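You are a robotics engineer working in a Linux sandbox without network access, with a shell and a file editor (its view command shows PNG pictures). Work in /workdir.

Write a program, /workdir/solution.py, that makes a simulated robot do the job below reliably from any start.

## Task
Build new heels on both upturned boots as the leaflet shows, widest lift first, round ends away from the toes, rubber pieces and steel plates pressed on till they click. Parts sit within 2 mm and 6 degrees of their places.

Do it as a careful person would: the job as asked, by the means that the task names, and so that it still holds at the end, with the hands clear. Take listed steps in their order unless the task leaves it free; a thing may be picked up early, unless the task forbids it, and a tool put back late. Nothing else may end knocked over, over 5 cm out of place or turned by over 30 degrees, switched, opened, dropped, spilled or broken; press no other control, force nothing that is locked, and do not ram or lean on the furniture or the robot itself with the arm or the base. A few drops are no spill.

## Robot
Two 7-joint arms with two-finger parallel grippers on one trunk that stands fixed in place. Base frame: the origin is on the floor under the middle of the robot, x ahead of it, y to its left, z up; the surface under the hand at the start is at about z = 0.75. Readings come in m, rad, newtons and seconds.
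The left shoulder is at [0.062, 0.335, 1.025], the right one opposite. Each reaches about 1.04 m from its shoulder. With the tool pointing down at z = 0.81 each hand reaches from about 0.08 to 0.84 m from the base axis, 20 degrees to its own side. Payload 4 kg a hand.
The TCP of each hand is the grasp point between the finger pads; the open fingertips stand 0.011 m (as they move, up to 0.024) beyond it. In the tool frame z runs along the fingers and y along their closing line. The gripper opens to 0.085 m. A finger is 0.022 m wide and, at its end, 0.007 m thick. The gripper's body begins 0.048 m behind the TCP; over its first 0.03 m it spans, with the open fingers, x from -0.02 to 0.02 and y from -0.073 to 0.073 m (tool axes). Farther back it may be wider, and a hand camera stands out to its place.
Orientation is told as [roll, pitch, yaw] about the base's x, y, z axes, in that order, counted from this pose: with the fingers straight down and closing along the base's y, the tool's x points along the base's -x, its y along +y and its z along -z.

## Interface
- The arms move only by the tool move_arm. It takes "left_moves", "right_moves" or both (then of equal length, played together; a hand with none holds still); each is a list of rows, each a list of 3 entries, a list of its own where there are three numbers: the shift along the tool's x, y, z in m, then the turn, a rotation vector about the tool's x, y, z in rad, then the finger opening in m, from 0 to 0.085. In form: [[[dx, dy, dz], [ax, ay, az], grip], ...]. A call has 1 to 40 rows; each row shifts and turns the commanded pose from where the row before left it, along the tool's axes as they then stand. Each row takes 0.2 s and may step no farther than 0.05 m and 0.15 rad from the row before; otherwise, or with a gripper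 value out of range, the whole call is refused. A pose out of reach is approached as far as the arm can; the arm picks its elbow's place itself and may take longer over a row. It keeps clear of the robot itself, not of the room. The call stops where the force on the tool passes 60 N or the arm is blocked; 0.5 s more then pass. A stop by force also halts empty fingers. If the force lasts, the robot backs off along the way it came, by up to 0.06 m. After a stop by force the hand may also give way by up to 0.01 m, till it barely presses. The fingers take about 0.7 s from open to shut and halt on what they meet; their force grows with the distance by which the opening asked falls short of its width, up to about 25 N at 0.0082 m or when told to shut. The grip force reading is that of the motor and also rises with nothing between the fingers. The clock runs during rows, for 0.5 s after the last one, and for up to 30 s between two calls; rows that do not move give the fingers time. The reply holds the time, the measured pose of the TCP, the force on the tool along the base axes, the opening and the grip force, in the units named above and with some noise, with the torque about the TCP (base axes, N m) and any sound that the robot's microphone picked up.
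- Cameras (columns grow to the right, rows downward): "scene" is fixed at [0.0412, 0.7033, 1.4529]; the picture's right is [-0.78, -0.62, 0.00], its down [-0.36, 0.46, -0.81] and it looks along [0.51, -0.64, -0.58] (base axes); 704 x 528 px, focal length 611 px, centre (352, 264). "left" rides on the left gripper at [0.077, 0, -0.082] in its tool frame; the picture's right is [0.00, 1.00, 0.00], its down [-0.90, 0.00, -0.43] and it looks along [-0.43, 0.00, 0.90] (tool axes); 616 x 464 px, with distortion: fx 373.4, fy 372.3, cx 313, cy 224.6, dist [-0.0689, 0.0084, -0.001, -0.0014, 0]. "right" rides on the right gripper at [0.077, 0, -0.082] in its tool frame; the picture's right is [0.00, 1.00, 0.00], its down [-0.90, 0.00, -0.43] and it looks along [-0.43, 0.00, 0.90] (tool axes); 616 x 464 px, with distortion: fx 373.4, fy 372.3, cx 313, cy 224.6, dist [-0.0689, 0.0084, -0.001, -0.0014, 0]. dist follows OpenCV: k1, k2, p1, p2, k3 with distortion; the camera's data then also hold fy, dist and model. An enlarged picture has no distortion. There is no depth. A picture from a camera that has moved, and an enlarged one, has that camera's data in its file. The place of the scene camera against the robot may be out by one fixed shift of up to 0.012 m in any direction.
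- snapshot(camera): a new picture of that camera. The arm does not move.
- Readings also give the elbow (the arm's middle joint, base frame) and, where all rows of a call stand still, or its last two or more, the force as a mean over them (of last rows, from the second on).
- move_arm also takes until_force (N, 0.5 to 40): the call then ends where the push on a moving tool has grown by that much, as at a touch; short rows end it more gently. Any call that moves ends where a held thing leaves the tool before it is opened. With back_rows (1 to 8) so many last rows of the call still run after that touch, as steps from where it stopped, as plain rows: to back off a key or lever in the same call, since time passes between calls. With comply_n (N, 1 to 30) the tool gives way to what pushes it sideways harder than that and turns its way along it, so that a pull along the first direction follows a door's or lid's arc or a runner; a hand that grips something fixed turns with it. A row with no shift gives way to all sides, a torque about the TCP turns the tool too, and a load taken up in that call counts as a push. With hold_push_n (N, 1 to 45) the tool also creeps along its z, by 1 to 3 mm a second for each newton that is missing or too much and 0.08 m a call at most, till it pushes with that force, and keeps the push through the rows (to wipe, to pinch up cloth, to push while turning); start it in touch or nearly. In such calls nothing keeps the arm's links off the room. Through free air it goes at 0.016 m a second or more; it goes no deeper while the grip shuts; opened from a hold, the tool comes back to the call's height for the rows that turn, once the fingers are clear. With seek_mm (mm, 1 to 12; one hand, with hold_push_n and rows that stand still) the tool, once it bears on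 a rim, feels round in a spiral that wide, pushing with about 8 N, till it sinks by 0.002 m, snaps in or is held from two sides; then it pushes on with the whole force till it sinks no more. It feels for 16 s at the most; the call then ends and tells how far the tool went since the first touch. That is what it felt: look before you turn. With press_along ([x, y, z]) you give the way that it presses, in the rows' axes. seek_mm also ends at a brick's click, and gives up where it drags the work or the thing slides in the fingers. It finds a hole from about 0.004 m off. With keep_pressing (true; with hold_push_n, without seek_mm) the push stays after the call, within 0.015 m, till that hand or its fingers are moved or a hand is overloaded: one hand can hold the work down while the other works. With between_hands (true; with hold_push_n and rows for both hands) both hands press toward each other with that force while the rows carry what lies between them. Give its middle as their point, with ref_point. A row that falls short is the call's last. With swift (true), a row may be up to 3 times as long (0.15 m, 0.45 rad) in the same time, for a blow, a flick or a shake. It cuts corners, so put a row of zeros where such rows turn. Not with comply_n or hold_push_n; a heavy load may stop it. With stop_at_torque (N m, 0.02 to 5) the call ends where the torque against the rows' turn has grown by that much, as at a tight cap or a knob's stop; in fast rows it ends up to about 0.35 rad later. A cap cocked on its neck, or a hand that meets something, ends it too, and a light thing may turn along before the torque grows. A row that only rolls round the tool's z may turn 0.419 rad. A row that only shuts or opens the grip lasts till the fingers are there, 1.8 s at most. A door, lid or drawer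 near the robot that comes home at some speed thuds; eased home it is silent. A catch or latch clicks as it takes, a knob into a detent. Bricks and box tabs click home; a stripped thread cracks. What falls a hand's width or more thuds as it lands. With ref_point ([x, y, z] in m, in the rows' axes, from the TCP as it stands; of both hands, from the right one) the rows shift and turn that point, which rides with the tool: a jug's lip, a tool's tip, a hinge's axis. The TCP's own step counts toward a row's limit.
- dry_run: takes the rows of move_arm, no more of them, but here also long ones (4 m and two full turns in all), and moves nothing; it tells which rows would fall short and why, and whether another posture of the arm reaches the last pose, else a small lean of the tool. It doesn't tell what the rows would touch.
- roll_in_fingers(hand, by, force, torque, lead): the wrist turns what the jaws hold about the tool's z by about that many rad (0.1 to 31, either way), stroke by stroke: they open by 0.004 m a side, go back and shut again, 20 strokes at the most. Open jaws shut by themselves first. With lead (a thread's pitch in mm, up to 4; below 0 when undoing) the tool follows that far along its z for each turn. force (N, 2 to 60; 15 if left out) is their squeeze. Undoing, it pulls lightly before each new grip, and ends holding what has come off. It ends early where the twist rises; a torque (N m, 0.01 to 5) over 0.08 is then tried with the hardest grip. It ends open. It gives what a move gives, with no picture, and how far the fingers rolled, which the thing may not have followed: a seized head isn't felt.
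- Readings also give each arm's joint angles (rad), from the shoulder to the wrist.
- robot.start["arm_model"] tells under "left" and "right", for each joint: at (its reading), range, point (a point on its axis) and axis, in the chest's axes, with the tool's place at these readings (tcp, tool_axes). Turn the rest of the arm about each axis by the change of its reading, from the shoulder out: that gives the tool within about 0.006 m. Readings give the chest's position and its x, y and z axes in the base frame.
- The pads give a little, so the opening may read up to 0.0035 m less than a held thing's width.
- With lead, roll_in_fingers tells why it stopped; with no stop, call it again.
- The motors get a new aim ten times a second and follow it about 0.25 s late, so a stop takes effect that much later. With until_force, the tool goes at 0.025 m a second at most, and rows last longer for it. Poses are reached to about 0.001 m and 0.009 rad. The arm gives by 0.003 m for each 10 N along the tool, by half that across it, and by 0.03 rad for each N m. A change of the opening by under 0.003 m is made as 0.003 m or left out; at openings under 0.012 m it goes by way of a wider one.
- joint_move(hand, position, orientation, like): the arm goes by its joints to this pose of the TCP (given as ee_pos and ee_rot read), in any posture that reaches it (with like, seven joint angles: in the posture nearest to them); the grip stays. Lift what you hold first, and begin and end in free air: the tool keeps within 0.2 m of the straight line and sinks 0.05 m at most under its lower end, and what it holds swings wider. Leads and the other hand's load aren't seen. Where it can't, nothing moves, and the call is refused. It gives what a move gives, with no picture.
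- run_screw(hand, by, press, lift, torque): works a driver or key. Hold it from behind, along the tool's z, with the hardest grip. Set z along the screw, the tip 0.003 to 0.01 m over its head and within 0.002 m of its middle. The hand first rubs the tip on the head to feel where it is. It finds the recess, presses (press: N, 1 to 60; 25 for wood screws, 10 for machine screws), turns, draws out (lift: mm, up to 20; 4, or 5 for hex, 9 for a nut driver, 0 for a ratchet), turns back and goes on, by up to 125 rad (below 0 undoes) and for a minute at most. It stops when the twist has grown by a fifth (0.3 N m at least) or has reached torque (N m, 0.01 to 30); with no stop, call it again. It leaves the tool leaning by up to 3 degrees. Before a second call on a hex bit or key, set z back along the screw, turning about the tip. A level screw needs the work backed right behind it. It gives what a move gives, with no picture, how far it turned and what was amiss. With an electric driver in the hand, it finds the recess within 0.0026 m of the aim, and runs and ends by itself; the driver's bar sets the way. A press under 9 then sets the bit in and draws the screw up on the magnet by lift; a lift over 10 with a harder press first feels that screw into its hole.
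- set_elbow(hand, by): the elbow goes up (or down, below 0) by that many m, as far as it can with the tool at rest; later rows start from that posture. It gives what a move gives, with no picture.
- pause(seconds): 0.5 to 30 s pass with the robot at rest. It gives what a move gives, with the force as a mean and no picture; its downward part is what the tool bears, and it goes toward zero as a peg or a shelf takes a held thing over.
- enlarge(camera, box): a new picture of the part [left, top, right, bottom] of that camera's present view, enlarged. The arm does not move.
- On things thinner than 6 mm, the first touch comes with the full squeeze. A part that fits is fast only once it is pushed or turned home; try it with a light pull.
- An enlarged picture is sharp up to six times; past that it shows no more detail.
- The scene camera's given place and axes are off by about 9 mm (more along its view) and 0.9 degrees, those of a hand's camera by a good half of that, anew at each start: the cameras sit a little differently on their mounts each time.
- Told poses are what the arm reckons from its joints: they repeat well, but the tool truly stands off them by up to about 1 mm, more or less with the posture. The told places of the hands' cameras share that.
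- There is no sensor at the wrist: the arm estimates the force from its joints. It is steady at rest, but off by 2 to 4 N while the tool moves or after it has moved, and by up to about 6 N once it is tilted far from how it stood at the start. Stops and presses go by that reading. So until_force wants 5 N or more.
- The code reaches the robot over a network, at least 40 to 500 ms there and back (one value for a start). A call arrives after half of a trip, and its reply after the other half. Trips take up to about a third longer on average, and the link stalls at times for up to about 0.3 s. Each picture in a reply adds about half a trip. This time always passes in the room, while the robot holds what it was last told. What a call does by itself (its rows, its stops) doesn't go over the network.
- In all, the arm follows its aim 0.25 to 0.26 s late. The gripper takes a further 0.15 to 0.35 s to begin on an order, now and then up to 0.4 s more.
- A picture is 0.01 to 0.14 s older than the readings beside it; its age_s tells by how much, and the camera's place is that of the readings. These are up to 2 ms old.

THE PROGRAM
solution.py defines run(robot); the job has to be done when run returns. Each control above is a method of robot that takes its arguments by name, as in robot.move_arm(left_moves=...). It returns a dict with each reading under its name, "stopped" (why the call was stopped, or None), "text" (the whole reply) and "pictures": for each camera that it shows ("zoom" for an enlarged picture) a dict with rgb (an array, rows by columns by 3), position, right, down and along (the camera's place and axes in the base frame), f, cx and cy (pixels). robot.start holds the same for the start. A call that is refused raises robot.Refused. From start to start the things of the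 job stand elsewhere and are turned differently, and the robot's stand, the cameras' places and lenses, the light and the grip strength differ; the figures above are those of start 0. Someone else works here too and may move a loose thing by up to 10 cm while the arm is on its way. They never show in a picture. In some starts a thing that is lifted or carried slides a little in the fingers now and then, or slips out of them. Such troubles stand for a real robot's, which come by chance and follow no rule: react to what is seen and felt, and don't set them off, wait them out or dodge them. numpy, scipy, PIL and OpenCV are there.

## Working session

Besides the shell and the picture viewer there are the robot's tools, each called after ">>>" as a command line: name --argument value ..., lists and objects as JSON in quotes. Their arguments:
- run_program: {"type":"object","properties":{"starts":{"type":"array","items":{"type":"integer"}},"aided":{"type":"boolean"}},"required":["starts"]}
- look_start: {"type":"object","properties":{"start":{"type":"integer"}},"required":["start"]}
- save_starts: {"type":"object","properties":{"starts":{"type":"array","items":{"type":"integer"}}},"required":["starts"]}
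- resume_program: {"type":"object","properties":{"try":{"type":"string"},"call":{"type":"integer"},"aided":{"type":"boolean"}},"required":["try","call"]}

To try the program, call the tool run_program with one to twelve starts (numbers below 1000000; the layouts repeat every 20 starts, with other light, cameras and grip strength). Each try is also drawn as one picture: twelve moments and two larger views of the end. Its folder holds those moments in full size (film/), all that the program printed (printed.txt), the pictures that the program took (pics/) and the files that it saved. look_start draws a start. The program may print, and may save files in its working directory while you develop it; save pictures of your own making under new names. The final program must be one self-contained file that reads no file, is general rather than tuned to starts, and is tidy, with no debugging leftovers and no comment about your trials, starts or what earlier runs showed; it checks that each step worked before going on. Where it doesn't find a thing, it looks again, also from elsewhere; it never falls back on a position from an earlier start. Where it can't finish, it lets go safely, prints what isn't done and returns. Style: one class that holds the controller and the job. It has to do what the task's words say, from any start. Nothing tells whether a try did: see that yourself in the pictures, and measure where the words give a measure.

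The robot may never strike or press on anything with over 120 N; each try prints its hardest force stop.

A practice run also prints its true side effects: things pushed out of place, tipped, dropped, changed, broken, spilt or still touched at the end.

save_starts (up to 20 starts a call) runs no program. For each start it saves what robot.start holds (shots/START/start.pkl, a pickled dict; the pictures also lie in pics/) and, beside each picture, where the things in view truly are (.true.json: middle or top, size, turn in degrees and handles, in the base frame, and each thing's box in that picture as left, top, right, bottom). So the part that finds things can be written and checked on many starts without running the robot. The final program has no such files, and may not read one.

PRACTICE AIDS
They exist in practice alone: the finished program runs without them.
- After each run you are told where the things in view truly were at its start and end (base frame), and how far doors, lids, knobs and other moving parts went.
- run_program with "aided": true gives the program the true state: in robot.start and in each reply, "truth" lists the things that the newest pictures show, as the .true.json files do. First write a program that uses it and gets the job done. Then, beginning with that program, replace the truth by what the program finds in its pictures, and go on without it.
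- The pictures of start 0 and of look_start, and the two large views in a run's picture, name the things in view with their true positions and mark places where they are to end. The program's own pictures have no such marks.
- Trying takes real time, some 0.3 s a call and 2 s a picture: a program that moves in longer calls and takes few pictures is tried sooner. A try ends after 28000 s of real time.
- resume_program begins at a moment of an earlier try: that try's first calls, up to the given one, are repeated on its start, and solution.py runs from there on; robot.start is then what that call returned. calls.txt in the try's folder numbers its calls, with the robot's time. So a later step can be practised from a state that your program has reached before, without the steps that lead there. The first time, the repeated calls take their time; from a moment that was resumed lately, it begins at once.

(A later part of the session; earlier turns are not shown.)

>>> run_program --starts '[6012,6114,6215,6306,6408,6509,6603,6702,6807,6916,7001,7113]'

```text
start 6012: the program ran to its end; ended at 740 s after 454 calls; force stops 0; side effects: none; picture: runs/025_start6012/film.png
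truly, at the start (base frame, m): wide heel lift middle [0.448, 0.25, 0.772], turned -84.0 degrees; medium heel lift middle [0.449, 0.345, 0.772], turned -90.0 degrees; narrow heel lift middle [0.55, 0.25, 0.772], turned -96.0 degrees; wide heel lift middle [0.448, -0.12, 0.772], turned -96.0 degrees; medium heel lift middle [0.449, -0.215, 0.772], turned -90.0 degrees; narrow heel lift middle [0.549, -0.12, 0.772], turned -84.0 degrees; rubber top piece middle [0.55, 0.345, 0.773], turned -90.0 degrees; steel heel plate middle [0.646, 0.297, 0.768], turned -90.0 degrees; rubber top piece middle [0.55, -0.215, 0.773], turned -90.0 degrees; steel heel plate middle [0.646, -0.167, 0.768], turned -90.0 degrees; boot last stand middle [0.662, 0.065, 0.853], turned -90.0 degrees; heeling board middle [0.595, 0.065, 0.759], turned -90.0 degrees; yellow duster middle [0.499, 0.529, 0.767], its own corners [[0.406, 0.563, 0.751], [0.409, 0.48, 0.759], [0.59, 0.527, 0.751], [0.509, 0.634, 0.751]], 28% lying open
truly, at the end (base frame, m): wide heel lift middle [0.569, 0.127, 0.926], turned -91.0 degrees; medium heel lift middle [0.57, 0.127, 0.932], turned -91.0 degrees; narrow heel lift middle [0.57, 0.127, 0.938], turned -91.0 degrees; wide heel lift middle [0.569, 0.003, 0.926], turned -88.0 degrees; medium heel lift middle [0.57, 0.003, 0.932], turned -88.0 degrees; narrow heel lift middle [0.57, 0.003, 0.938], turned -89.0 degrees; rubber top piece middle [0.57, 0.127, 0.945], turned -91.0 degrees; steel heel plate middle [0.551, 0.127, 0.949], turned -91.0 degrees; rubber top piece middle [0.57, 0.003, 0.945], turned -90.0 degrees; steel heel plate middle [0.551, 0.003, 0.949], turned -90.0 degrees; yellow duster middle [0.499, 0.529, 0.767], its own corners [[0.406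, 0.563, 0.751], [0.409, 0.48, 0.759], [0.59, 0.527, 0.751], [0.509, 0.634, 0.751]], 28% lying open; beige rag middle [0.542, -0.419, 0.767], its own corners [[0.553, -0.425, 0.753], [0.625, -0.466, 0.753], [0.474, -0.522, 0.757], [0.47, -0.379, 0.753]], 38% lying open; black polish lid middle [0.71, 0.46, 0.764], turned -80.0 degrees; black-bristled shoe brush middle [0.681, -0.381, 0.768], turned -108.0 degrees; black polish tin middle [0.71, 0.46, 0.758], turned -80.0 degrees; boot last stand middle [0.662, 0.065, 0.853], turned -90.0 degrees
Both heels are built.

start 6114: the program ran to its end; ended at 655 s after 450 calls; force stops 0; side effects: none; picture: runs/025_start6114/film.png
truly, at the start (base frame, m): wide heel lift middle [0.398, 0.3, 0.772], turned -84.0 degrees; medium heel lift middle [0.399, 0.395, 0.772], turned -90.0 degrees; narrow heel lift middle [0.5, 0.3, 0.772], turned -96.0 degrees; wide heel lift middle [0.398, -0.07, 0.772], turned -96.0 degrees; medium heel lift middle [0.399, -0.165, 0.772], turned -90.0 degrees; narrow heel lift middle [0.499, -0.07, 0.772], turned -84.0 degrees; rubber top piece middle [0.5, 0.395, 0.773], turned -90.0 degrees; steel heel plate middle [0.596, 0.347, 0.768], turned -90.0 degrees; rubber top piece middle [0.5, -0.165, 0.773], turned -90.0 degrees; steel heel plate middle [0.596, -0.117, 0.768], turned -90.0 degrees; boot last stand middle [0.612, 0.115, 0.853], turned -90.0 degrees; heeling board middle [0.545, 0.115, 0.759], turned -90.0 degrees; beige rag middle [0.492, -0.369, 0.767], its own corners [[0.503, -0.375, 0.753], [0.575, -0.416, 0.753], [0.424, -0.472, 0.757], [0.42, -0.329, 0.753]], 38% lying open
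truly, at the end (base frame, m): wide heel lift middle [0.519, 0.177, 0.926], turned -90.0 degrees; medium heel lift middle [0.52, 0.177, 0.932], turned -90.0 degrees; narrow heel lift middle [0.52, 0.177, 0.938], turned -90.0 degrees; wide heel lift middle [0.519, 0.053, 0.926], turned -90.0 degrees; medium heel lift middle [0.52, 0.053, 0.932], turned -90.0 degrees; narrow heel lift middle [0.52, 0.053, 0.938], turned -90.0 degrees; rubber top piece middle [0.52, 0.177, 0.945], turned -90.0 degrees; steel heel plate middle [0.501, 0.177, 0.949], turned -90.0 degrees; rubber top piece middle [0.52, 0.053, 0.945], turned -90.0 degrees; steel heel plate middle [0.501, 0.053, 0.949], turned -90.0 degrees; yellow duster middle [0.449, 0.579, 0.767], its own corners [[0.356, 0.613, 0.751], [0.359, 0.53, 0.759], [0.54, 0.577, 0.751], [0.459, 0.684, 0.751]], 28% lying open; beige rag middle [0.492, -0.369, 0.767], its own corners [[0.503, -0.375, 0.753], [0.575, -0.416, 0.753], [0.424, -0.472, 0.757], [0.42, -0.329, 0.753]], 38% lying open; black-bristled shoe brush middle [0.631, -0.331, 0.768], turned -108.0 degrees; black polish lid middle [0.66, 0.51, 0.764], turned -80.0 degrees; black polish tin middle [0.66, 0.51, 0.758], turned -80.0 degrees; boot last stand middle [0.612, 0.115, 0.853], turned -90.0 degrees
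Both heels are built.

start 6215: the program ran to its end; ended at 1508 s after 718 calls; force stops 0; side effects: none; picture: runs/025_start6215/film.png
truly, at the start (base frame, m): wide heel lift middle [0.448, 0.2, 0.772], turned -84.0 degrees; medium heel lift middle [0.449, 0.295, 0.772], turned -90.0 degrees; narrow heel lift middle [0.55, 0.2, 0.772], turned -96.0 degrees; wide heel lift middle [0.448, -0.17, 0.772], turned -96.0 degrees; medium heel lift middle [0.449, -0.265, 0.772], turned -90.0 degrees; narrow heel lift middle [0.549, -0.17, 0.772], turned -84.0 degrees; rubber top piece middle [0.55, 0.295, 0.773], turned -90.0 degrees; steel heel plate middle [0.646, 0.247, 0.768], turned -90.0 degrees; rubber top piece middle [0.55, -0.265, 0.773], turned -90.0 degrees; steel heel plate middle [0.646, -0.217, 0.768], turned -90.0 degrees; boot last stand middle [0.662, 0.015, 0.853], turned -90.0 degrees
truly, at the end (base frame, m): wide heel lift middle [0.569, 0.077, 0.926], turned -90.0 degrees; medium heel lift middle [0.569, 0.077, 0.932], turned -89.0 degrees; narrow heel lift middle [0.57, 0.077, 0.938], turned -89.0 degrees; wide heel lift middle [0.569, -0.047, 0.926], turned -90.0 degrees; medium heel lift middle [0.569, -0.047, 0.932], turned -90.0 degrees; narrow heel lift middle [0.57, -0.047, 0.938], turned -91.0 degrees; rubber top piece middle [0.57, 0.077, 0.945], turned -90.0 degrees; steel heel plate middle [0.551, 0.077, 0.949], turned -91.0 degrees; rubber top piece middle [0.57, -0.047, 0.945], turned -90.0 degrees; steel heel plate middle [0.551, -0.047, 0.949], turned -90.0 degrees; yellow duster middle [0.499, 0.479, 0.767], its own corners [[0.406, 0.513, 0.751], [0.409, 0.43, 0.759], [0.59, 0.477, 0.751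], [0.509, 0.584, 0.751]], 28% lying open; beige rag middle [0.542, -0.469, 0.767], its own corners [[0.553, -0.475, 0.753], [0.625, -0.516, 0.753], [0.474, -0.572, 0.757], [0.47, -0.429, 0.753]], 38% lying open; black polish lid middle [0.71, 0.41, 0.764], turned -80.0 degrees; black-bristled shoe brush middle [0.681, -0.431, 0.768], turned -108.0 degrees; black polish tin middle [0.71, 0.41, 0.758], turned -80.0 degrees; boot last stand middle [0.662, 0.015, 0.853], turned -90.0 degrees
Trying again: a piece slipped out of the fingers.
Trying again: the left steel plate had to be brought into the open.
Trying again: something is in the way of the fingers at the left steel plate.
Trying again: something is in the way of the fingers at the left steel plate.
Trying again: something is in the way of the fingers at the left steel plate.
Trying again: the left steel plate had to be brought into the open.
Trying again: a piece slipped out of the fingers.
Trying again: a piece slipped out of the fingers.
Both heels are built.

start 6306: the program ran to its end; ended at 673 s after 448 calls; force stops 0; side effects: none; picture: runs/025_start6306/film.png
truly, at the start (base frame, m): wide heel lift middle [0.448, 0.2, 0.772], turned -84.0 degrees; medium heel lift middle [0.449, 0.295, 0.772], turned -90.0 degrees; narrow heel lift middle [0.55, 0.2, 0.772], turned -96.0 degrees; wide heel lift middle [0.448, -0.17, 0.772], turned -96.0 degrees; medium heel lift middle [0.449, -0.265, 0.772], turned -90.0 degrees; narrow heel lift middle [0.549, -0.17, 0.772], turned -84.0 degrees; rubber top piece middle [0.55, 0.295, 0.773], turned -90.0 degrees; steel heel plate middle [0.646, 0.247, 0.768], turned -90.0 degrees; rubber top piece middle [0.55, -0.265, 0.773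], turned -90.0 degrees; steel heel plate middle [0.646, -0.217, 0.768], turned -90.0 degrees; boot last stand middle [0.662, 0.015, 0.853], turned -90.0 degrees; heeling board middle [0.595, 0.015, 0.759], turned -90.0 degrees
truly, at the end (base frame, m): wide heel lift middle [0.569, 0.077, 0.926], turned -91.0 degrees; medium heel lift middle [0.57, 0.077, 0.932], turned -91.0 degrees; narrow heel lift middle [0.57, 0.077, 0.938], turned -91.0 degrees; wide heel lift middle [0.569, -0.047, 0.926], turned -90.0 degrees; medium heel lift middle [0.57, -0.047, 0.932], turned -90.0 degrees; narrow heel lift middle [0.57, -0.047, 0.938], turned -90.0 degrees; rubber top piece middle [0.57, 0.077, 0.945], turned -90.0 degrees; steel heel plate middle [0.551, 0.077, 0.949], turned -91.0 degrees; rubber top piece middle [0.57, -0.047, 0.945], turned -90.0 degrees; steel heel plate middle [0.551, -0.047, 0.949], turned -91.0 degrees; yellow duster middle [0.499, 0.479, 0.767], its own corners [[0.406, 0.513, 0.751], [0.409, 0.43, 0.759], [0.59, 0.477, 0.751], [0.509, 0.584, 0.751]], 28% lying open; beige rag middle [0.542, -0.469, 0.767], its own corners [[0.553, -0.475, 0.753], [0.625, -0.516, 0.753], [0.474, -0.572, 0.757], [0.47, -0.429, 0.753]], 38% lying open; black polish lid middle [0.71, 0.41, 0.764], turned -80.0 degrees; black-bristled shoe brush middle [0.681, -0.431, 0.768], turned -108.0 degrees; boot last stand middle [0.662, 0.015, 0.853], turned -90.0 degrees; canvas white lid middle [0.7, 0.51, 0.764], turned -105.0 degrees
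Trying again: a piece slipped out of the fingers.
Both heels are built.

start 6408: the program ran to its end; ended at 775 s after 437 calls; force stops 0; side effects: none; picture: runs/025_start6408/film.png
truly, at the start (base frame, m): wide heel lift middle [0.448, 0.2, 0.772], turned -84.0 degrees; medium heel lift middle [0.449, 0.295, 0.772], turned -90.0 degrees; narrow heel lift middle [0.55, 0.2, 0.772], turned -96.0 degrees; wide heel lift middle [0.448, -0.17, 0.772], turned -96.0 degrees; medium heel lift middle [0.449, -0.265, 0.772], turned -90.0 degrees; narrow heel lift middle [0.549, -0.17, 0.772], turned -84.0 degrees; rubber top piece middle [0.55, 0.295, 0.773], turned -90.0 degrees; steel heel plate middle [0.646, 0.247, 0.768], turned -90.0 degrees; rubber top piece middle [0.55, -0.265, 0.773], turned -90.0 degrees; steel heel plate middle [0.646, -0.217, 0.768], turned -90.0 degrees; boot last stand middle [0.662, 0.015, 0.853], turned -90.0 degrees; heeling board middle [0.595, 0.015, 0.759], turned -90.0 degrees
truly, at the end (base frame, m): wide heel lift middle [0.569, 0.077, 0.926], turned -90.0 degrees; medium heel lift middle [0.569, 0.077, 0.932], turned -90.0 degrees; narrow heel lift middle [0.57, 0.077, 0.938], turned -90.0 degrees; wide heel lift middle [0.569, -0.047, 0.926], turned -90.0 degrees; medium heel lift middle [0.569, -0.047, 0.932], turned -90.0 degrees; narrow heel lift middle [0.57, -0.047, 0.938], turned -90.0 degrees; rubber top piece middle [0.57, 0.077, 0.945], turned -91.0 degrees; steel heel plate middle [0.551, 0.077, 0.949], turned -91.0 degrees; rubber top piece middle [0.57, -0.047, 0.945], turned -90.0 degrees; steel heel plate middle [0.551, -0.047, 0.949], turned -90.0 degrees; yellow duster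 middle [0.499, 0.479, 0.767], its own corners [[0.406, 0.513, 0.751], [0.409, 0.43, 0.759], [0.59, 0.477, 0.751], [0.509, 0.584, 0.751]], 28% lying open; beige rag middle [0.542, -0.469, 0.767], its own corners [[0.553, -0.475, 0.753], [0.625, -0.516, 0.753], [0.474, -0.572, 0.757], [0.47, -0.429, 0.753]], 38% lying open; black-bristled shoe brush middle [0.681, -0.431, 0.768], turned -108.0 degrees; black polish lid middle [0.71, 0.41, 0.764], turned -80.0 degrees; boot last stand middle [0.662, 0.015, 0.853], turned -90.0 degrees; heeling board middle [0.595, 0.015, 0.759], turned -90.0 degrees
Both heels are built.

start 6509: the program ran to its end; ended at 662 s after 440 calls; force stops 0; side effects: none; picture: runs/025_start6509/film.png
truly, at the start (base frame, m): wide heel lift middle [0.398, 0.3, 0.772], turned -84.0 degrees; medium heel lift middle [0.399, 0.395, 0.772], turned -90.0 degrees; narrow heel lift middle [0.5, 0.3, 0.772], turned -96.0 degrees; wide heel lift middle [0.398, -0.07, 0.772], turned -96.0 degrees; medium heel lift middle [0.399, -0.165, 0.772], turned -90.0 degrees; narrow heel lift middle [0.499, -0.07, 0.772], turned -84.0 degrees; rubber top piece middle [0.5, 0.395, 0.773], turned -90.0 degrees; steel heel plate middle [0.596, 0.347, 0.768], turned -90.0 degrees; rubber top piece middle [0.5, -0.165, 0.773], turned -90.0 degrees; steel heel plate middle [0.596, -0.117, 0.768], turned -90.0 degrees; boot last stand middle [0.612, 0.115, 0.853], turned -90.0 degrees; yellow duster middle [0.449, 0.579, 0.767], its own corners [[0.356, 0.613, 0.751], [0.359, 0.53, 0.759], [0.54, 0.577, 0.751], [0.459, 0.684, 0.751]], 28% lying open
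truly, at the end (base frame, m): wide heel lift middle [0.519, 0.177, 0.926], turned -90.0 degrees; medium heel lift middle [0.52, 0.177, 0.932], turned -90.0 degrees; narrow heel lift middle [0.52, 0.177, 0.938], turned -90.0 degrees; wide heel lift middle [0.519, 0.053, 0.926], turned -90.0 degrees; medium heel lift middle [0.519, 0.053, 0.932], turned -90.0 degrees; narrow heel lift middle [0.52, 0.053, 0.938], turned -90.0 degrees; rubber top piece middle [0.52, 0.177, 0.945], turned -90.0 degrees; steel heel plate middle [0.501, 0.177, 0.949], turned -90.0 degrees; rubber top piece middle [0.52, 0.053, 0.945], turned -90.0 degrees; steel heel plate middle [0.501, 0.053, 0.949], turned -90.0 degrees; yellow duster middle [0.449, 0.579, 0.767], its own corners [[0.356, 0.613, 0.751], [0.359, 0.53, 0.759], [0.54, 0.577, 0.751], [0.459, 0.684, 0.751]], 28% lying open; beige rag middle [0.492, -0.369, 0.767], its own corners [[0.503, -0.375, 0.753], [0.575, -0.416, 0.753], [0.424, -0.472, 0.757], [0.42, -0.329, 0.753]], 38% lying open; black-bristled shoe brush middle [0.631, -0.331, 0.768], turned -108.0 degrees; boot last stand middle [0.612, 0.115, 0.853], turned -90.0 degrees; heeling board middle [0.545, 0.115, 0.759], turned -90.0 degrees
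Both heels are built.

start 6603: the program ran to its end; ended at 650 s after 438 calls; force stops 0; side effects: none; picture: runs/025_start6603/film.png
truly, at the start (base frame, m): wide heel lift middle [0.448, 0.15, 0.772], turned -84.0 degrees; medium heel lift middle [0.449, 0.245, 0.772], turned -90.0 degrees; narrow heel lift middle [0.55, 0.15, 0.772], turned -96.0 degrees; wide heel lift middle [0.448, -0.22, 0.772], turned -96.0 degrees; medium heel lift middle [0.449, -0.315, 0.772], turned -90.0 degrees; narrow heel lift middle [0.549, -0.22, 0.772], turned -84.0 degrees; rubber top piece middle [0.55, 0.245, 0.773], turned -90.0 degrees; steel heel plate middle [0.646, 0.197, 0.768], turned -90.0 degrees; rubber top piece middle [0.55, -0.315, 0.773], turned -90.0 degrees; steel heel plate middle [0.646, -0.267, 0.768], turned -90.0 degrees; boot last stand middle [0.662, -0.035, 0.853], turned -90.0 degrees; heeling board middle [0.595, -0.035, 0.759], turned -90.0 degrees; yellow duster middle [0.498, 0.429, 0.767], its own corners [[0.406, 0.463, 0.751], [0.409, 0.38, 0.759], [0.59, 0.427, 0.751], [0.509, 0.534, 0.751]], 28% lying open
truly, at the end (base frame, m): wide heel lift middle [0.568, 0.027, 0.926], turned -90.0 degrees; medium heel lift middle [0.57, 0.027, 0.932], turned -91.0 degrees; narrow heel lift middle [0.57, 0.027, 0.938], turned -91.0 degrees; wide heel lift middle [0.569, -0.097, 0.926], turned -90.0 degrees; medium heel lift middle [0.57, -0.097, 0.932], turned -90.0 degrees; narrow heel lift middle [0.57, -0.097, 0.938], turned -90.0 degrees; rubber top piece middle [0.57, 0.027, 0.945], turned -90.0 degrees; steel heel plate middle [0.551, 0.027, 0.949], turned -90.0 degrees; rubber top piece middle [0.57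, -0.097, 0.945], turned -89.0 degrees; steel heel plate middle [0.551, -0.097, 0.949], turned -90.0 degrees; yellow duster middle [0.498, 0.429, 0.767], its own corners [[0.406, 0.463, 0.751], [0.409, 0.38, 0.759], [0.59, 0.427, 0.751], [0.509, 0.534, 0.751]], 28% lying open; beige rag middle [0.542, -0.519, 0.767], its own corners [[0.553, -0.525, 0.753], [0.625, -0.566, 0.753], [0.474, -0.622, 0.757], [0.47, -0.479, 0.753]], 38% lying open; black polish lid middle [0.71, 0.36, 0.764], turned -80.0 degrees; black-bristled shoe brush middle [0.681, -0.481, 0.768], turned -108.0 degrees; boot last stand middle [0.662, -0.035, 0.853], turned -90.0 degrees; canvas white lid middle [0.7, 0.46, 0.764], turned -105.0 degrees
Both heels are built.

start 6702: the program ran to its end; ended at 731 s after 447 calls; force stops 0; side effects: none; picture: runs/025_start6702/film.png
truly, at the start (base frame, m): wide heel lift middle [0.348, 0.3, 0.772], turned -84.0 degrees; medium heel lift middle [0.349, 0.395, 0.772], turned -90.0 degrees; narrow heel lift middle [0.45, 0.3, 0.772], turned -96.0 degrees; wide heel lift middle [0.348, -0.07, 0.772], turned -96.0 degrees; medium heel lift middle [0.349, -0.165, 0.772], turned -90.0 degrees; narrow heel lift middle [0.45, -0.07, 0.772], turned -84.0 degrees; rubber top piece middle [0.45, 0.395, 0.773], turned -90.0 degrees; steel heel plate middle [0.546, 0.347, 0.768], turned -90.0 degrees; rubber top piece middle [0.45, -0.165, 0.773], turned -90.0 degrees; steel heel plate middle [0.546, -0.117, 0.768], turned -90.0 degrees; boot last stand middle [0.562, 0.115, 0.853], turned -90.0 degrees; heeling board middle [0.495, 0.115, 0.759], turned -90.0 degrees; yellow duster middle [0.398, 0.579, 0.767], its own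 corners [[0.306, 0.613, 0.751], [0.308, 0.53, 0.759], [0.49, 0.577, 0.751], [0.409, 0.685, 0.751]], 28% lying open; black polish lid middle [0.61, 0.51, 0.764], turned -80.0 degrees; black-bristled shoe brush middle [0.581, -0.33, 0.768], turned -108.0 degrees; beige rag middle [0.442, -0.369, 0.767], its own corners [[0.453, -0.375, 0.753], [0.525, -0.416, 0.753], [0.375, -0.471, 0.757], [0.37, -0.329, 0.753]], 38% lying open
truly, at the end (base frame, m): wide heel lift middle [0.469, 0.177, 0.926], turned -90.0 degrees; medium heel lift middle [0.469, 0.177, 0.932], turned -90.0 degrees; narrow heel lift middle [0.47, 0.177, 0.938], turned -90.0 degrees; wide heel lift middle [0.469, 0.053, 0.926], turned -90.0 degrees; medium heel lift middle [0.469, 0.053, 0.932], turned -90.0 degrees; narrow heel lift middle [0.47, 0.053, 0.938], turned -90.0 degrees; rubber top piece middle [0.47, 0.177, 0.945], turned -90.0 degrees; steel heel plate middle [0.451, 0.177, 0.949], turned -90.0 degrees; rubber top piece middle [0.47, 0.053, 0.945], turned -90.0 degrees; steel heel plate middle [0.451, 0.053, 0.949], turned -90.0 degrees; yellow duster middle [0.398, 0.579, 0.767], its own corners [[0.306, 0.613, 0.751], [0.308, 0.53, 0.759], [0.49, 0.577, 0.751], [0.409, 0.685, 0.751]], 28% lying open; beige rag middle [0.442, -0.369, 0.767], its own corners [[0.453, -0.375, 0.753], [0.525, -0.416, 0.753], [0.375, -0.471, 0.757], [0.37, -0.329, 0.753]], 38% lying open; black-bristled shoe brush middle [0.581, -0.33, 0.768], turned -108.0 degrees; black polish lid middle [0.61, 0.51, 0.764], turned -80.0 degrees; boot last stand middle [0.562, 0.115, 0.853], turned -90.0 degrees; canvas white lid middle [0.6, 0.61, 0.764], turned -105.0 degrees
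Both heels are built.

start 6807: the program ran to its end; ended at 689 s after 455 calls; force stops 0; side effects: none; picture: runs/025_start6807/film.png
truly, at the start (base frame, m): wide heel lift middle [0.298, 0.2, 0.772], turned -84.0 degrees; medium heel lift middle [0.299, 0.295, 0.772], turned -90.0 degrees; narrow heel lift middle [0.4, 0.2, 0.772], turned -96.0 degrees; wide heel lift middle [0.298, -0.17, 0.772], turned -96.0 degrees; medium heel lift middle [0.299, -0.265, 0.772], turned -90.0 degrees; narrow heel lift middle [0.399, -0.17, 0.772], turned -84.0 degrees; rubber top piece middle [0.4, 0.295, 0.773], turned -90.0 degrees; steel heel plate middle [0.496, 0.247, 0.768], turned -90.0 degrees; rubber top piece middle [0.4, -0.265, 0.773], turned -90.0 degrees; steel heel plate middle [0.496, -0.217, 0.768], turned -90.0 degrees; boot last stand middle [0.512, 0.015, 0.853], turned -90.0 degrees; heeling board middle [0.445, 0.015, 0.759], turned -90.0 degrees; black polish lid middle [0.56, 0.41, 0.764], turned -80.0 degrees; black polish tin middle [0.56, 0.41, 0.758], turned -80.0 degrees; yellow duster middle [0.349, 0.479, 0.767], its own corners [[0.256, 0.513, 0.751], [0.259, 0.43, 0.759], [0.44, 0.477, 0.751], [0.359, 0.584, 0.751]], 28% lying open; black-bristled shoe brush middle [0.531, -0.431, 0.768], turned -108.0 degrees
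truly, at the end (base frame, m): wide heel lift middle [0.418, 0.077, 0.926], turned -90.0 degrees; medium heel lift middle [0.419, 0.077, 0.932], turned -90.0 degrees; narrow heel lift middle [0.42, 0.077, 0.938], turned -90.0 degrees; wide heel lift middle [0.419, -0.047, 0.926], turned -90.0 degrees; medium heel lift middle [0.419, -0.047, 0.932], turned -90.0 degrees; narrow heel lift middle [0.42, -0.047, 0.938], turned -90.0 degrees; rubber top piece middle [0.42, 0.077, 0.945], turned -90.0 degrees; steel heel plate middle [0.401, 0.077, 0.949], turned -90.0 degrees; rubber top piece middle [0.42, -0.047, 0.945], turned -90.0 degrees; steel heel plate middle [0.401, -0.047, 0.949], turned -89.0 degrees; yellow duster middle [0.349, 0.479, 0.767], its own corners [[0.256, 0.513, 0.751], [0.259, 0.43, 0.759], [0.44, 0.477, 0.751], [0.359, 0.584, 0.751]], 28% lying open; beige rag middle [0.392, -0.469, 0.767], its own corners [[0.403, -0.475, 0.753], [0.475, -0.516, 0.753], [0.324, -0.572, 0.757], [0.32, -0.429, 0.753]], 38% lying open; black-bristled shoe brush middle [0.531, -0.431, 0.768], turned -108.0 degrees; black polish lid middle [0.56, 0.41, 0.764], turned -80.0 degrees; boot last stand middle [0.512, 0.015, 0.853], turned -90.0 degrees; canvas white lid middle [0.55, 0.51, 0.764], turned -105.0 degrees
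Both heels are built.

start 6916: the program ran to its end; ended at 654 s after 443 calls; force stops 0; side effects: none; picture: runs/025_start6916/film.png
truly, at the start (base frame, m): wide heel lift middle [0.348, 0.15, 0.772], turned -84.0 degrees; medium heel lift middle [0.349, 0.245, 0.772], turned -90.0 degrees; narrow heel lift middle [0.45, 0.15, 0.772], turned -96.0 degrees; wide heel lift middle [0.348, -0.22, 0.772], turned -96.0 degrees; medium heel lift middle [0.349, -0.315, 0.772], turned -90.0 degrees; narrow heel lift middle [0.449, -0.22, 0.772], turned -84.0 degrees; rubber top piece middle [0.45, 0.245, 0.773], turned -90.0 degrees; steel heel plate middle [0.546, 0.197, 0.768], turned -90.0 degrees; rubber top piece middle [0.45, -0.315, 0.773], turned -90.0 degrees; steel heel plate middle [0.546, -0.267, 0.768], turned -90.0 degrees; boot last stand middle [0.562, -0.035, 0.853], turned -90.0 degrees; heeling board middle [0.495, -0.035, 0.759], turned -90.0 degrees; yellow duster middle [0.398, 0.429, 0.767], its own corners [[0.306, 0.463, 0.751], [0.309, 0.38, 0.759], [0.49, 0.427, 0.751], [0.409, 0.534, 0.751]], 28% lying open; black polish lid middle [0.61, 0.36, 0.764], turned -80.0 degrees; black polish tin middle [0.61, 0.36, 0.758], turned -80.0 degrees
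truly, at the end (base frame, m): wide heel lift middle [0.469, 0.027, 0.926], turned -90.0 degrees; medium heel lift middle [0.469, 0.027, 0.932], turned -90.0 degrees; narrow heel lift middle [0.47, 0.027, 0.938], turned -90.0 degrees; wide heel lift middle [0.468, -0.098, 0.926], turned -90.0 degrees; medium heel lift middle [0.469, -0.098, 0.932], turned -90.0 degrees; narrow heel lift middle [0.47, -0.098, 0.938], turned -90.0 degrees; rubber top piece middle [0.47, 0.027, 0.945], turned -90.0 degrees; steel heel plate middle [0.451, 0.027, 0.949], turned -90.0 degrees; rubber top piece middle [0.47, -0.097, 0.945], turned -90.0 degrees; steel heel plate middle [0.451, -0.097, 0.949], turned -91.0 degrees; yellow duster middle [0.398, 0.429, 0.767], its own corners [[0.306, 0.463, 0.751], [0.309, 0.38, 0.759], [0.49, 0.427, 0.751], [0.409, 0.534, 0.751]], 28% lying open; beige rag middle [0.442, -0.519, 0.767], its own corners [[0.453, -0.525, 0.753], [0.525, -0.566, 0.753], [0.374, -0.622, 0.757], [0.37, -0.479, 0.753]], 38% lying open; black-bristled shoe brush middle [0.581, -0.481, 0.768], turned -108.0 degrees; boot last stand middle [0.562, -0.035, 0.853], turned -90.0 degrees; canvas white lid middle [0.6, 0.46, 0.764], turned -105.0 degrees; canvas white tin middle [0.6, 0.46, 0.758], turned -105.0 degrees
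Both heels are built.

start 7001: the program ran to its end; ended at 686 s after 449 calls; force stops 0; side effects: none; picture: runs/025_start7001/film.png
truly, at the start (base frame, m): wide heel lift middle [0.448, 0.2, 0.772], turned -84.0 degrees; medium heel lift middle [0.449, 0.295, 0.772], turned -90.0 degrees; narrow heel lift middle [0.55, 0.2, 0.772], turned -96.0 degrees; wide heel lift middle [0.448, -0.17, 0.772], turned -96.0 degrees; medium heel lift middle [0.449, -0.265, 0.772], turned -90.0 degrees; narrow heel lift middle [0.549, -0.17, 0.772], turned -84.0 degrees; rubber top piece middle [0.55, 0.295, 0.773], turned -90.0 degrees; steel heel plate middle [0.646, 0.247, 0.768], turned -90.0 degrees; rubber top piece middle [0.55, -0.265, 0.773], turned -90.0 degrees; steel heel plate middle [0.646, -0.217, 0.768], turned -90.0 degrees; boot last stand middle [0.662, 0.015, 0.853], turned -90.0 degrees; heeling board middle [0.595, 0.015, 0.759], turned -90.0 degrees
truly, at the end (base frame, m): wide heel lift middle [0.569, 0.076, 0.926], turned -90.0 degrees; medium heel lift middle [0.57, 0.076, 0.932], turned -90.0 degrees; narrow heel lift middle [0.57, 0.076, 0.938], turned -90.0 degrees; wide heel lift middle [0.569, -0.047, 0.926], turned -90.0 degrees; medium heel lift middle [0.569, -0.047, 0.932], turned -91.0 degrees; narrow heel lift middle [0.57, -0.047, 0.938], turned -91.0 degrees; rubber top piece middle [0.57, 0.077, 0.945], turned -90.0 degrees; steel heel plate middle [0.551, 0.077, 0.949], turned -90.0 degrees; rubber top piece middle [0.57, -0.047, 0.945], turned -90.0 degrees; steel heel plate middle [0.551, -0.047, 0.949], turned -90.0 degrees; yellow duster middle [0.499, 0.479, 0.767], its own corners [[0.406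, 0.513, 0.751], [0.409, 0.43, 0.759], [0.59, 0.477, 0.751], [0.509, 0.584, 0.751]], 28% lying open; beige rag middle [0.542, -0.469, 0.767], its own corners [[0.553, -0.475, 0.753], [0.625, -0.516, 0.753], [0.474, -0.572, 0.757], [0.47, -0.429, 0.753]], 38% lying open; black-bristled shoe brush middle [0.681, -0.431, 0.768], turned -108.0 degrees; black polish lid middle [0.71, 0.41, 0.764], turned -80.0 degrees; black polish tin middle [0.71, 0.41, 0.758], turned -80.0 degrees; boot last stand middle [0.662, 0.015, 0.853], turned -90.0 degrees
Both heels are built.

start 7113: the program ran to its end; ended at 763 s after 444 calls; force stops 0; side effects: none; picture: runs/025_start7113/film.png
truly, at the start (base frame, m): wide heel lift middle [0.398, 0.15, 0.772], turned -84.0 degrees; medium heel lift middle [0.399, 0.245, 0.772], turned -90.0 degrees; narrow heel lift middle [0.5, 0.15, 0.772], turned -96.0 degrees; wide heel lift middle [0.398, -0.22, 0.772], turned -96.0 degrees; medium heel lift middle [0.399, -0.315, 0.772], turned -90.0 degrees; narrow heel lift middle [0.5, -0.22, 0.772], turned -84.0 degrees; rubber top piece middle [0.5, 0.245, 0.773], turned -90.0 degrees; steel heel plate middle [0.596, 0.197, 0.768], turned -90.0 degrees; rubber top piece middle [0.5, -0.315, 0.773], turned -90.0 degrees; steel heel plate middle [0.596, -0.267, 0.768], turned -90.0 degrees; boot last stand middle [0.612, -0.035, 0.853], turned -90.0 degrees; heeling board middle [0.545, -0.035, 0.759], turned -90.0 degrees; yellow duster middle [0.448, 0.429, 0.767], its own corners [[0.356, 0.463, 0.751], [0.358, 0.38, 0.759], [0.54, 0.427, 0.751], [0.459, 0.535, 0.751]], 28% lying open; black polish lid middle [0.66, 0.36, 0.764], turned -80.0 degrees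; black polish tin middle [0.66, 0.36, 0.758], turned -80.0 degrees
truly, at the end (base frame, m): wide heel lift middle [0.519, 0.027, 0.926], turned -90.0 degrees; medium heel lift middle [0.52, 0.027, 0.932], turned -90.0 degrees; narrow heel lift middle [0.52, 0.027, 0.938], turned -90.0 degrees; wide heel lift middle [0.519, -0.097, 0.926], turned -90.0 degrees; medium heel lift middle [0.519, -0.097, 0.932], turned -90.0 degrees; narrow heel lift middle [0.52, -0.097, 0.938], turned -90.0 degrees; rubber top piece middle [0.52, 0.027, 0.945], turned -90.0 degrees; steel heel plate middle [0.501, 0.027, 0.949], turned -91.0 degrees; rubber top piece middle [0.52, -0.097, 0.945], turned -90.0 degrees; steel heel plate middle [0.501, -0.097, 0.949], turned -90.0 degrees; yellow duster middle [0.448, 0.429, 0.767], its own corners [[0.356, 0.463, 0.751], [0.358, 0.38, 0.759], [0.54, 0.427, 0.751], [0.459, 0.535, 0.751]], 28% lying open; beige rag middle [0.492, -0.519, 0.767], its own corners [[0.503, -0.525, 0.753], [0.575, -0.566, 0.753], [0.425, -0.621, 0.757], [0.42, -0.479, 0.753]], 38% lying open; black-bristled shoe brush middle [0.631, -0.48, 0.768], turned -108.0 degrees; black polish lid middle [0.66, 0.36, 0.764], turned -80.0 degrees; black polish tin middle [0.66, 0.36, 0.758], turned -80.0 degrees; boot last stand middle [0.612, -0.035, 0.853], turned -90.0 degrees
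Both heels are built.
```

View /workdir/runs/025_start6215/film.png

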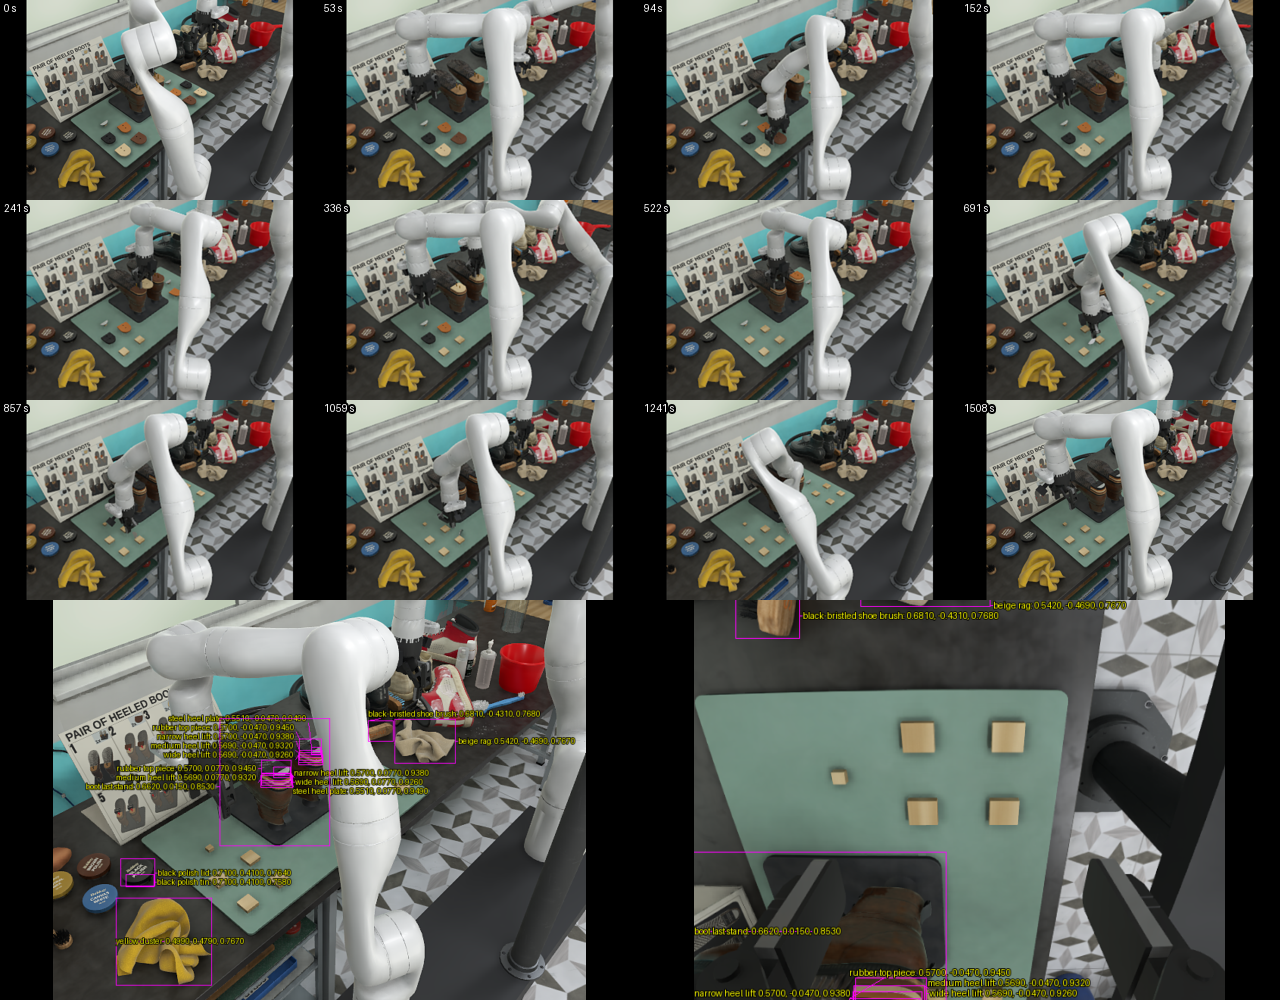

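```bash
cd /workdir && cp solution.py final_v3.py && cmp solution.py runs/025_start6215/solution.py && echo same; grep -c "^class " solution.py; grep -n -E "truth|open\(|pickle|import os|note|aided" solution.py; grep -n "print(" solution.py | cut -c1-130; awk 'length>120' solution.py | wc -l; python3 - <<'E'
import ast
t=ast.parse(open('/workdir/solution.py').read())
src=open('/workdir/solution.py').read()
import re
names=[n.name for n in ast.walk(t) if isinstance(n,ast.FunctionDef)]+[x.id for n in t.body if isinstance(n,ast.Assign) for x in n.targets if isinstance(x,ast.Name)]
print('unused:',[n for n in names if len(re.findall(r'\b'+n+r'\b',src))<2])
E
```

```text
same
1
863:                print(f"Searching on: {trouble}.")
1253:                    print(f"The {hand} {piece.name} is nowhere to be seen.")
1270:                print(f"Trying again: {trouble}.")
1306:            print("Both heels are built.")
1308:            print(f"Stopped: {trouble}.")
1318:                    print(f"While clearing the hands: {trouble}.")
1320:                print(f"Not done on the {hand} boot:", ", ".join(piece.name for piece in LAYERS[self.done[hand]:]))
0
unused: ['__init__']
```

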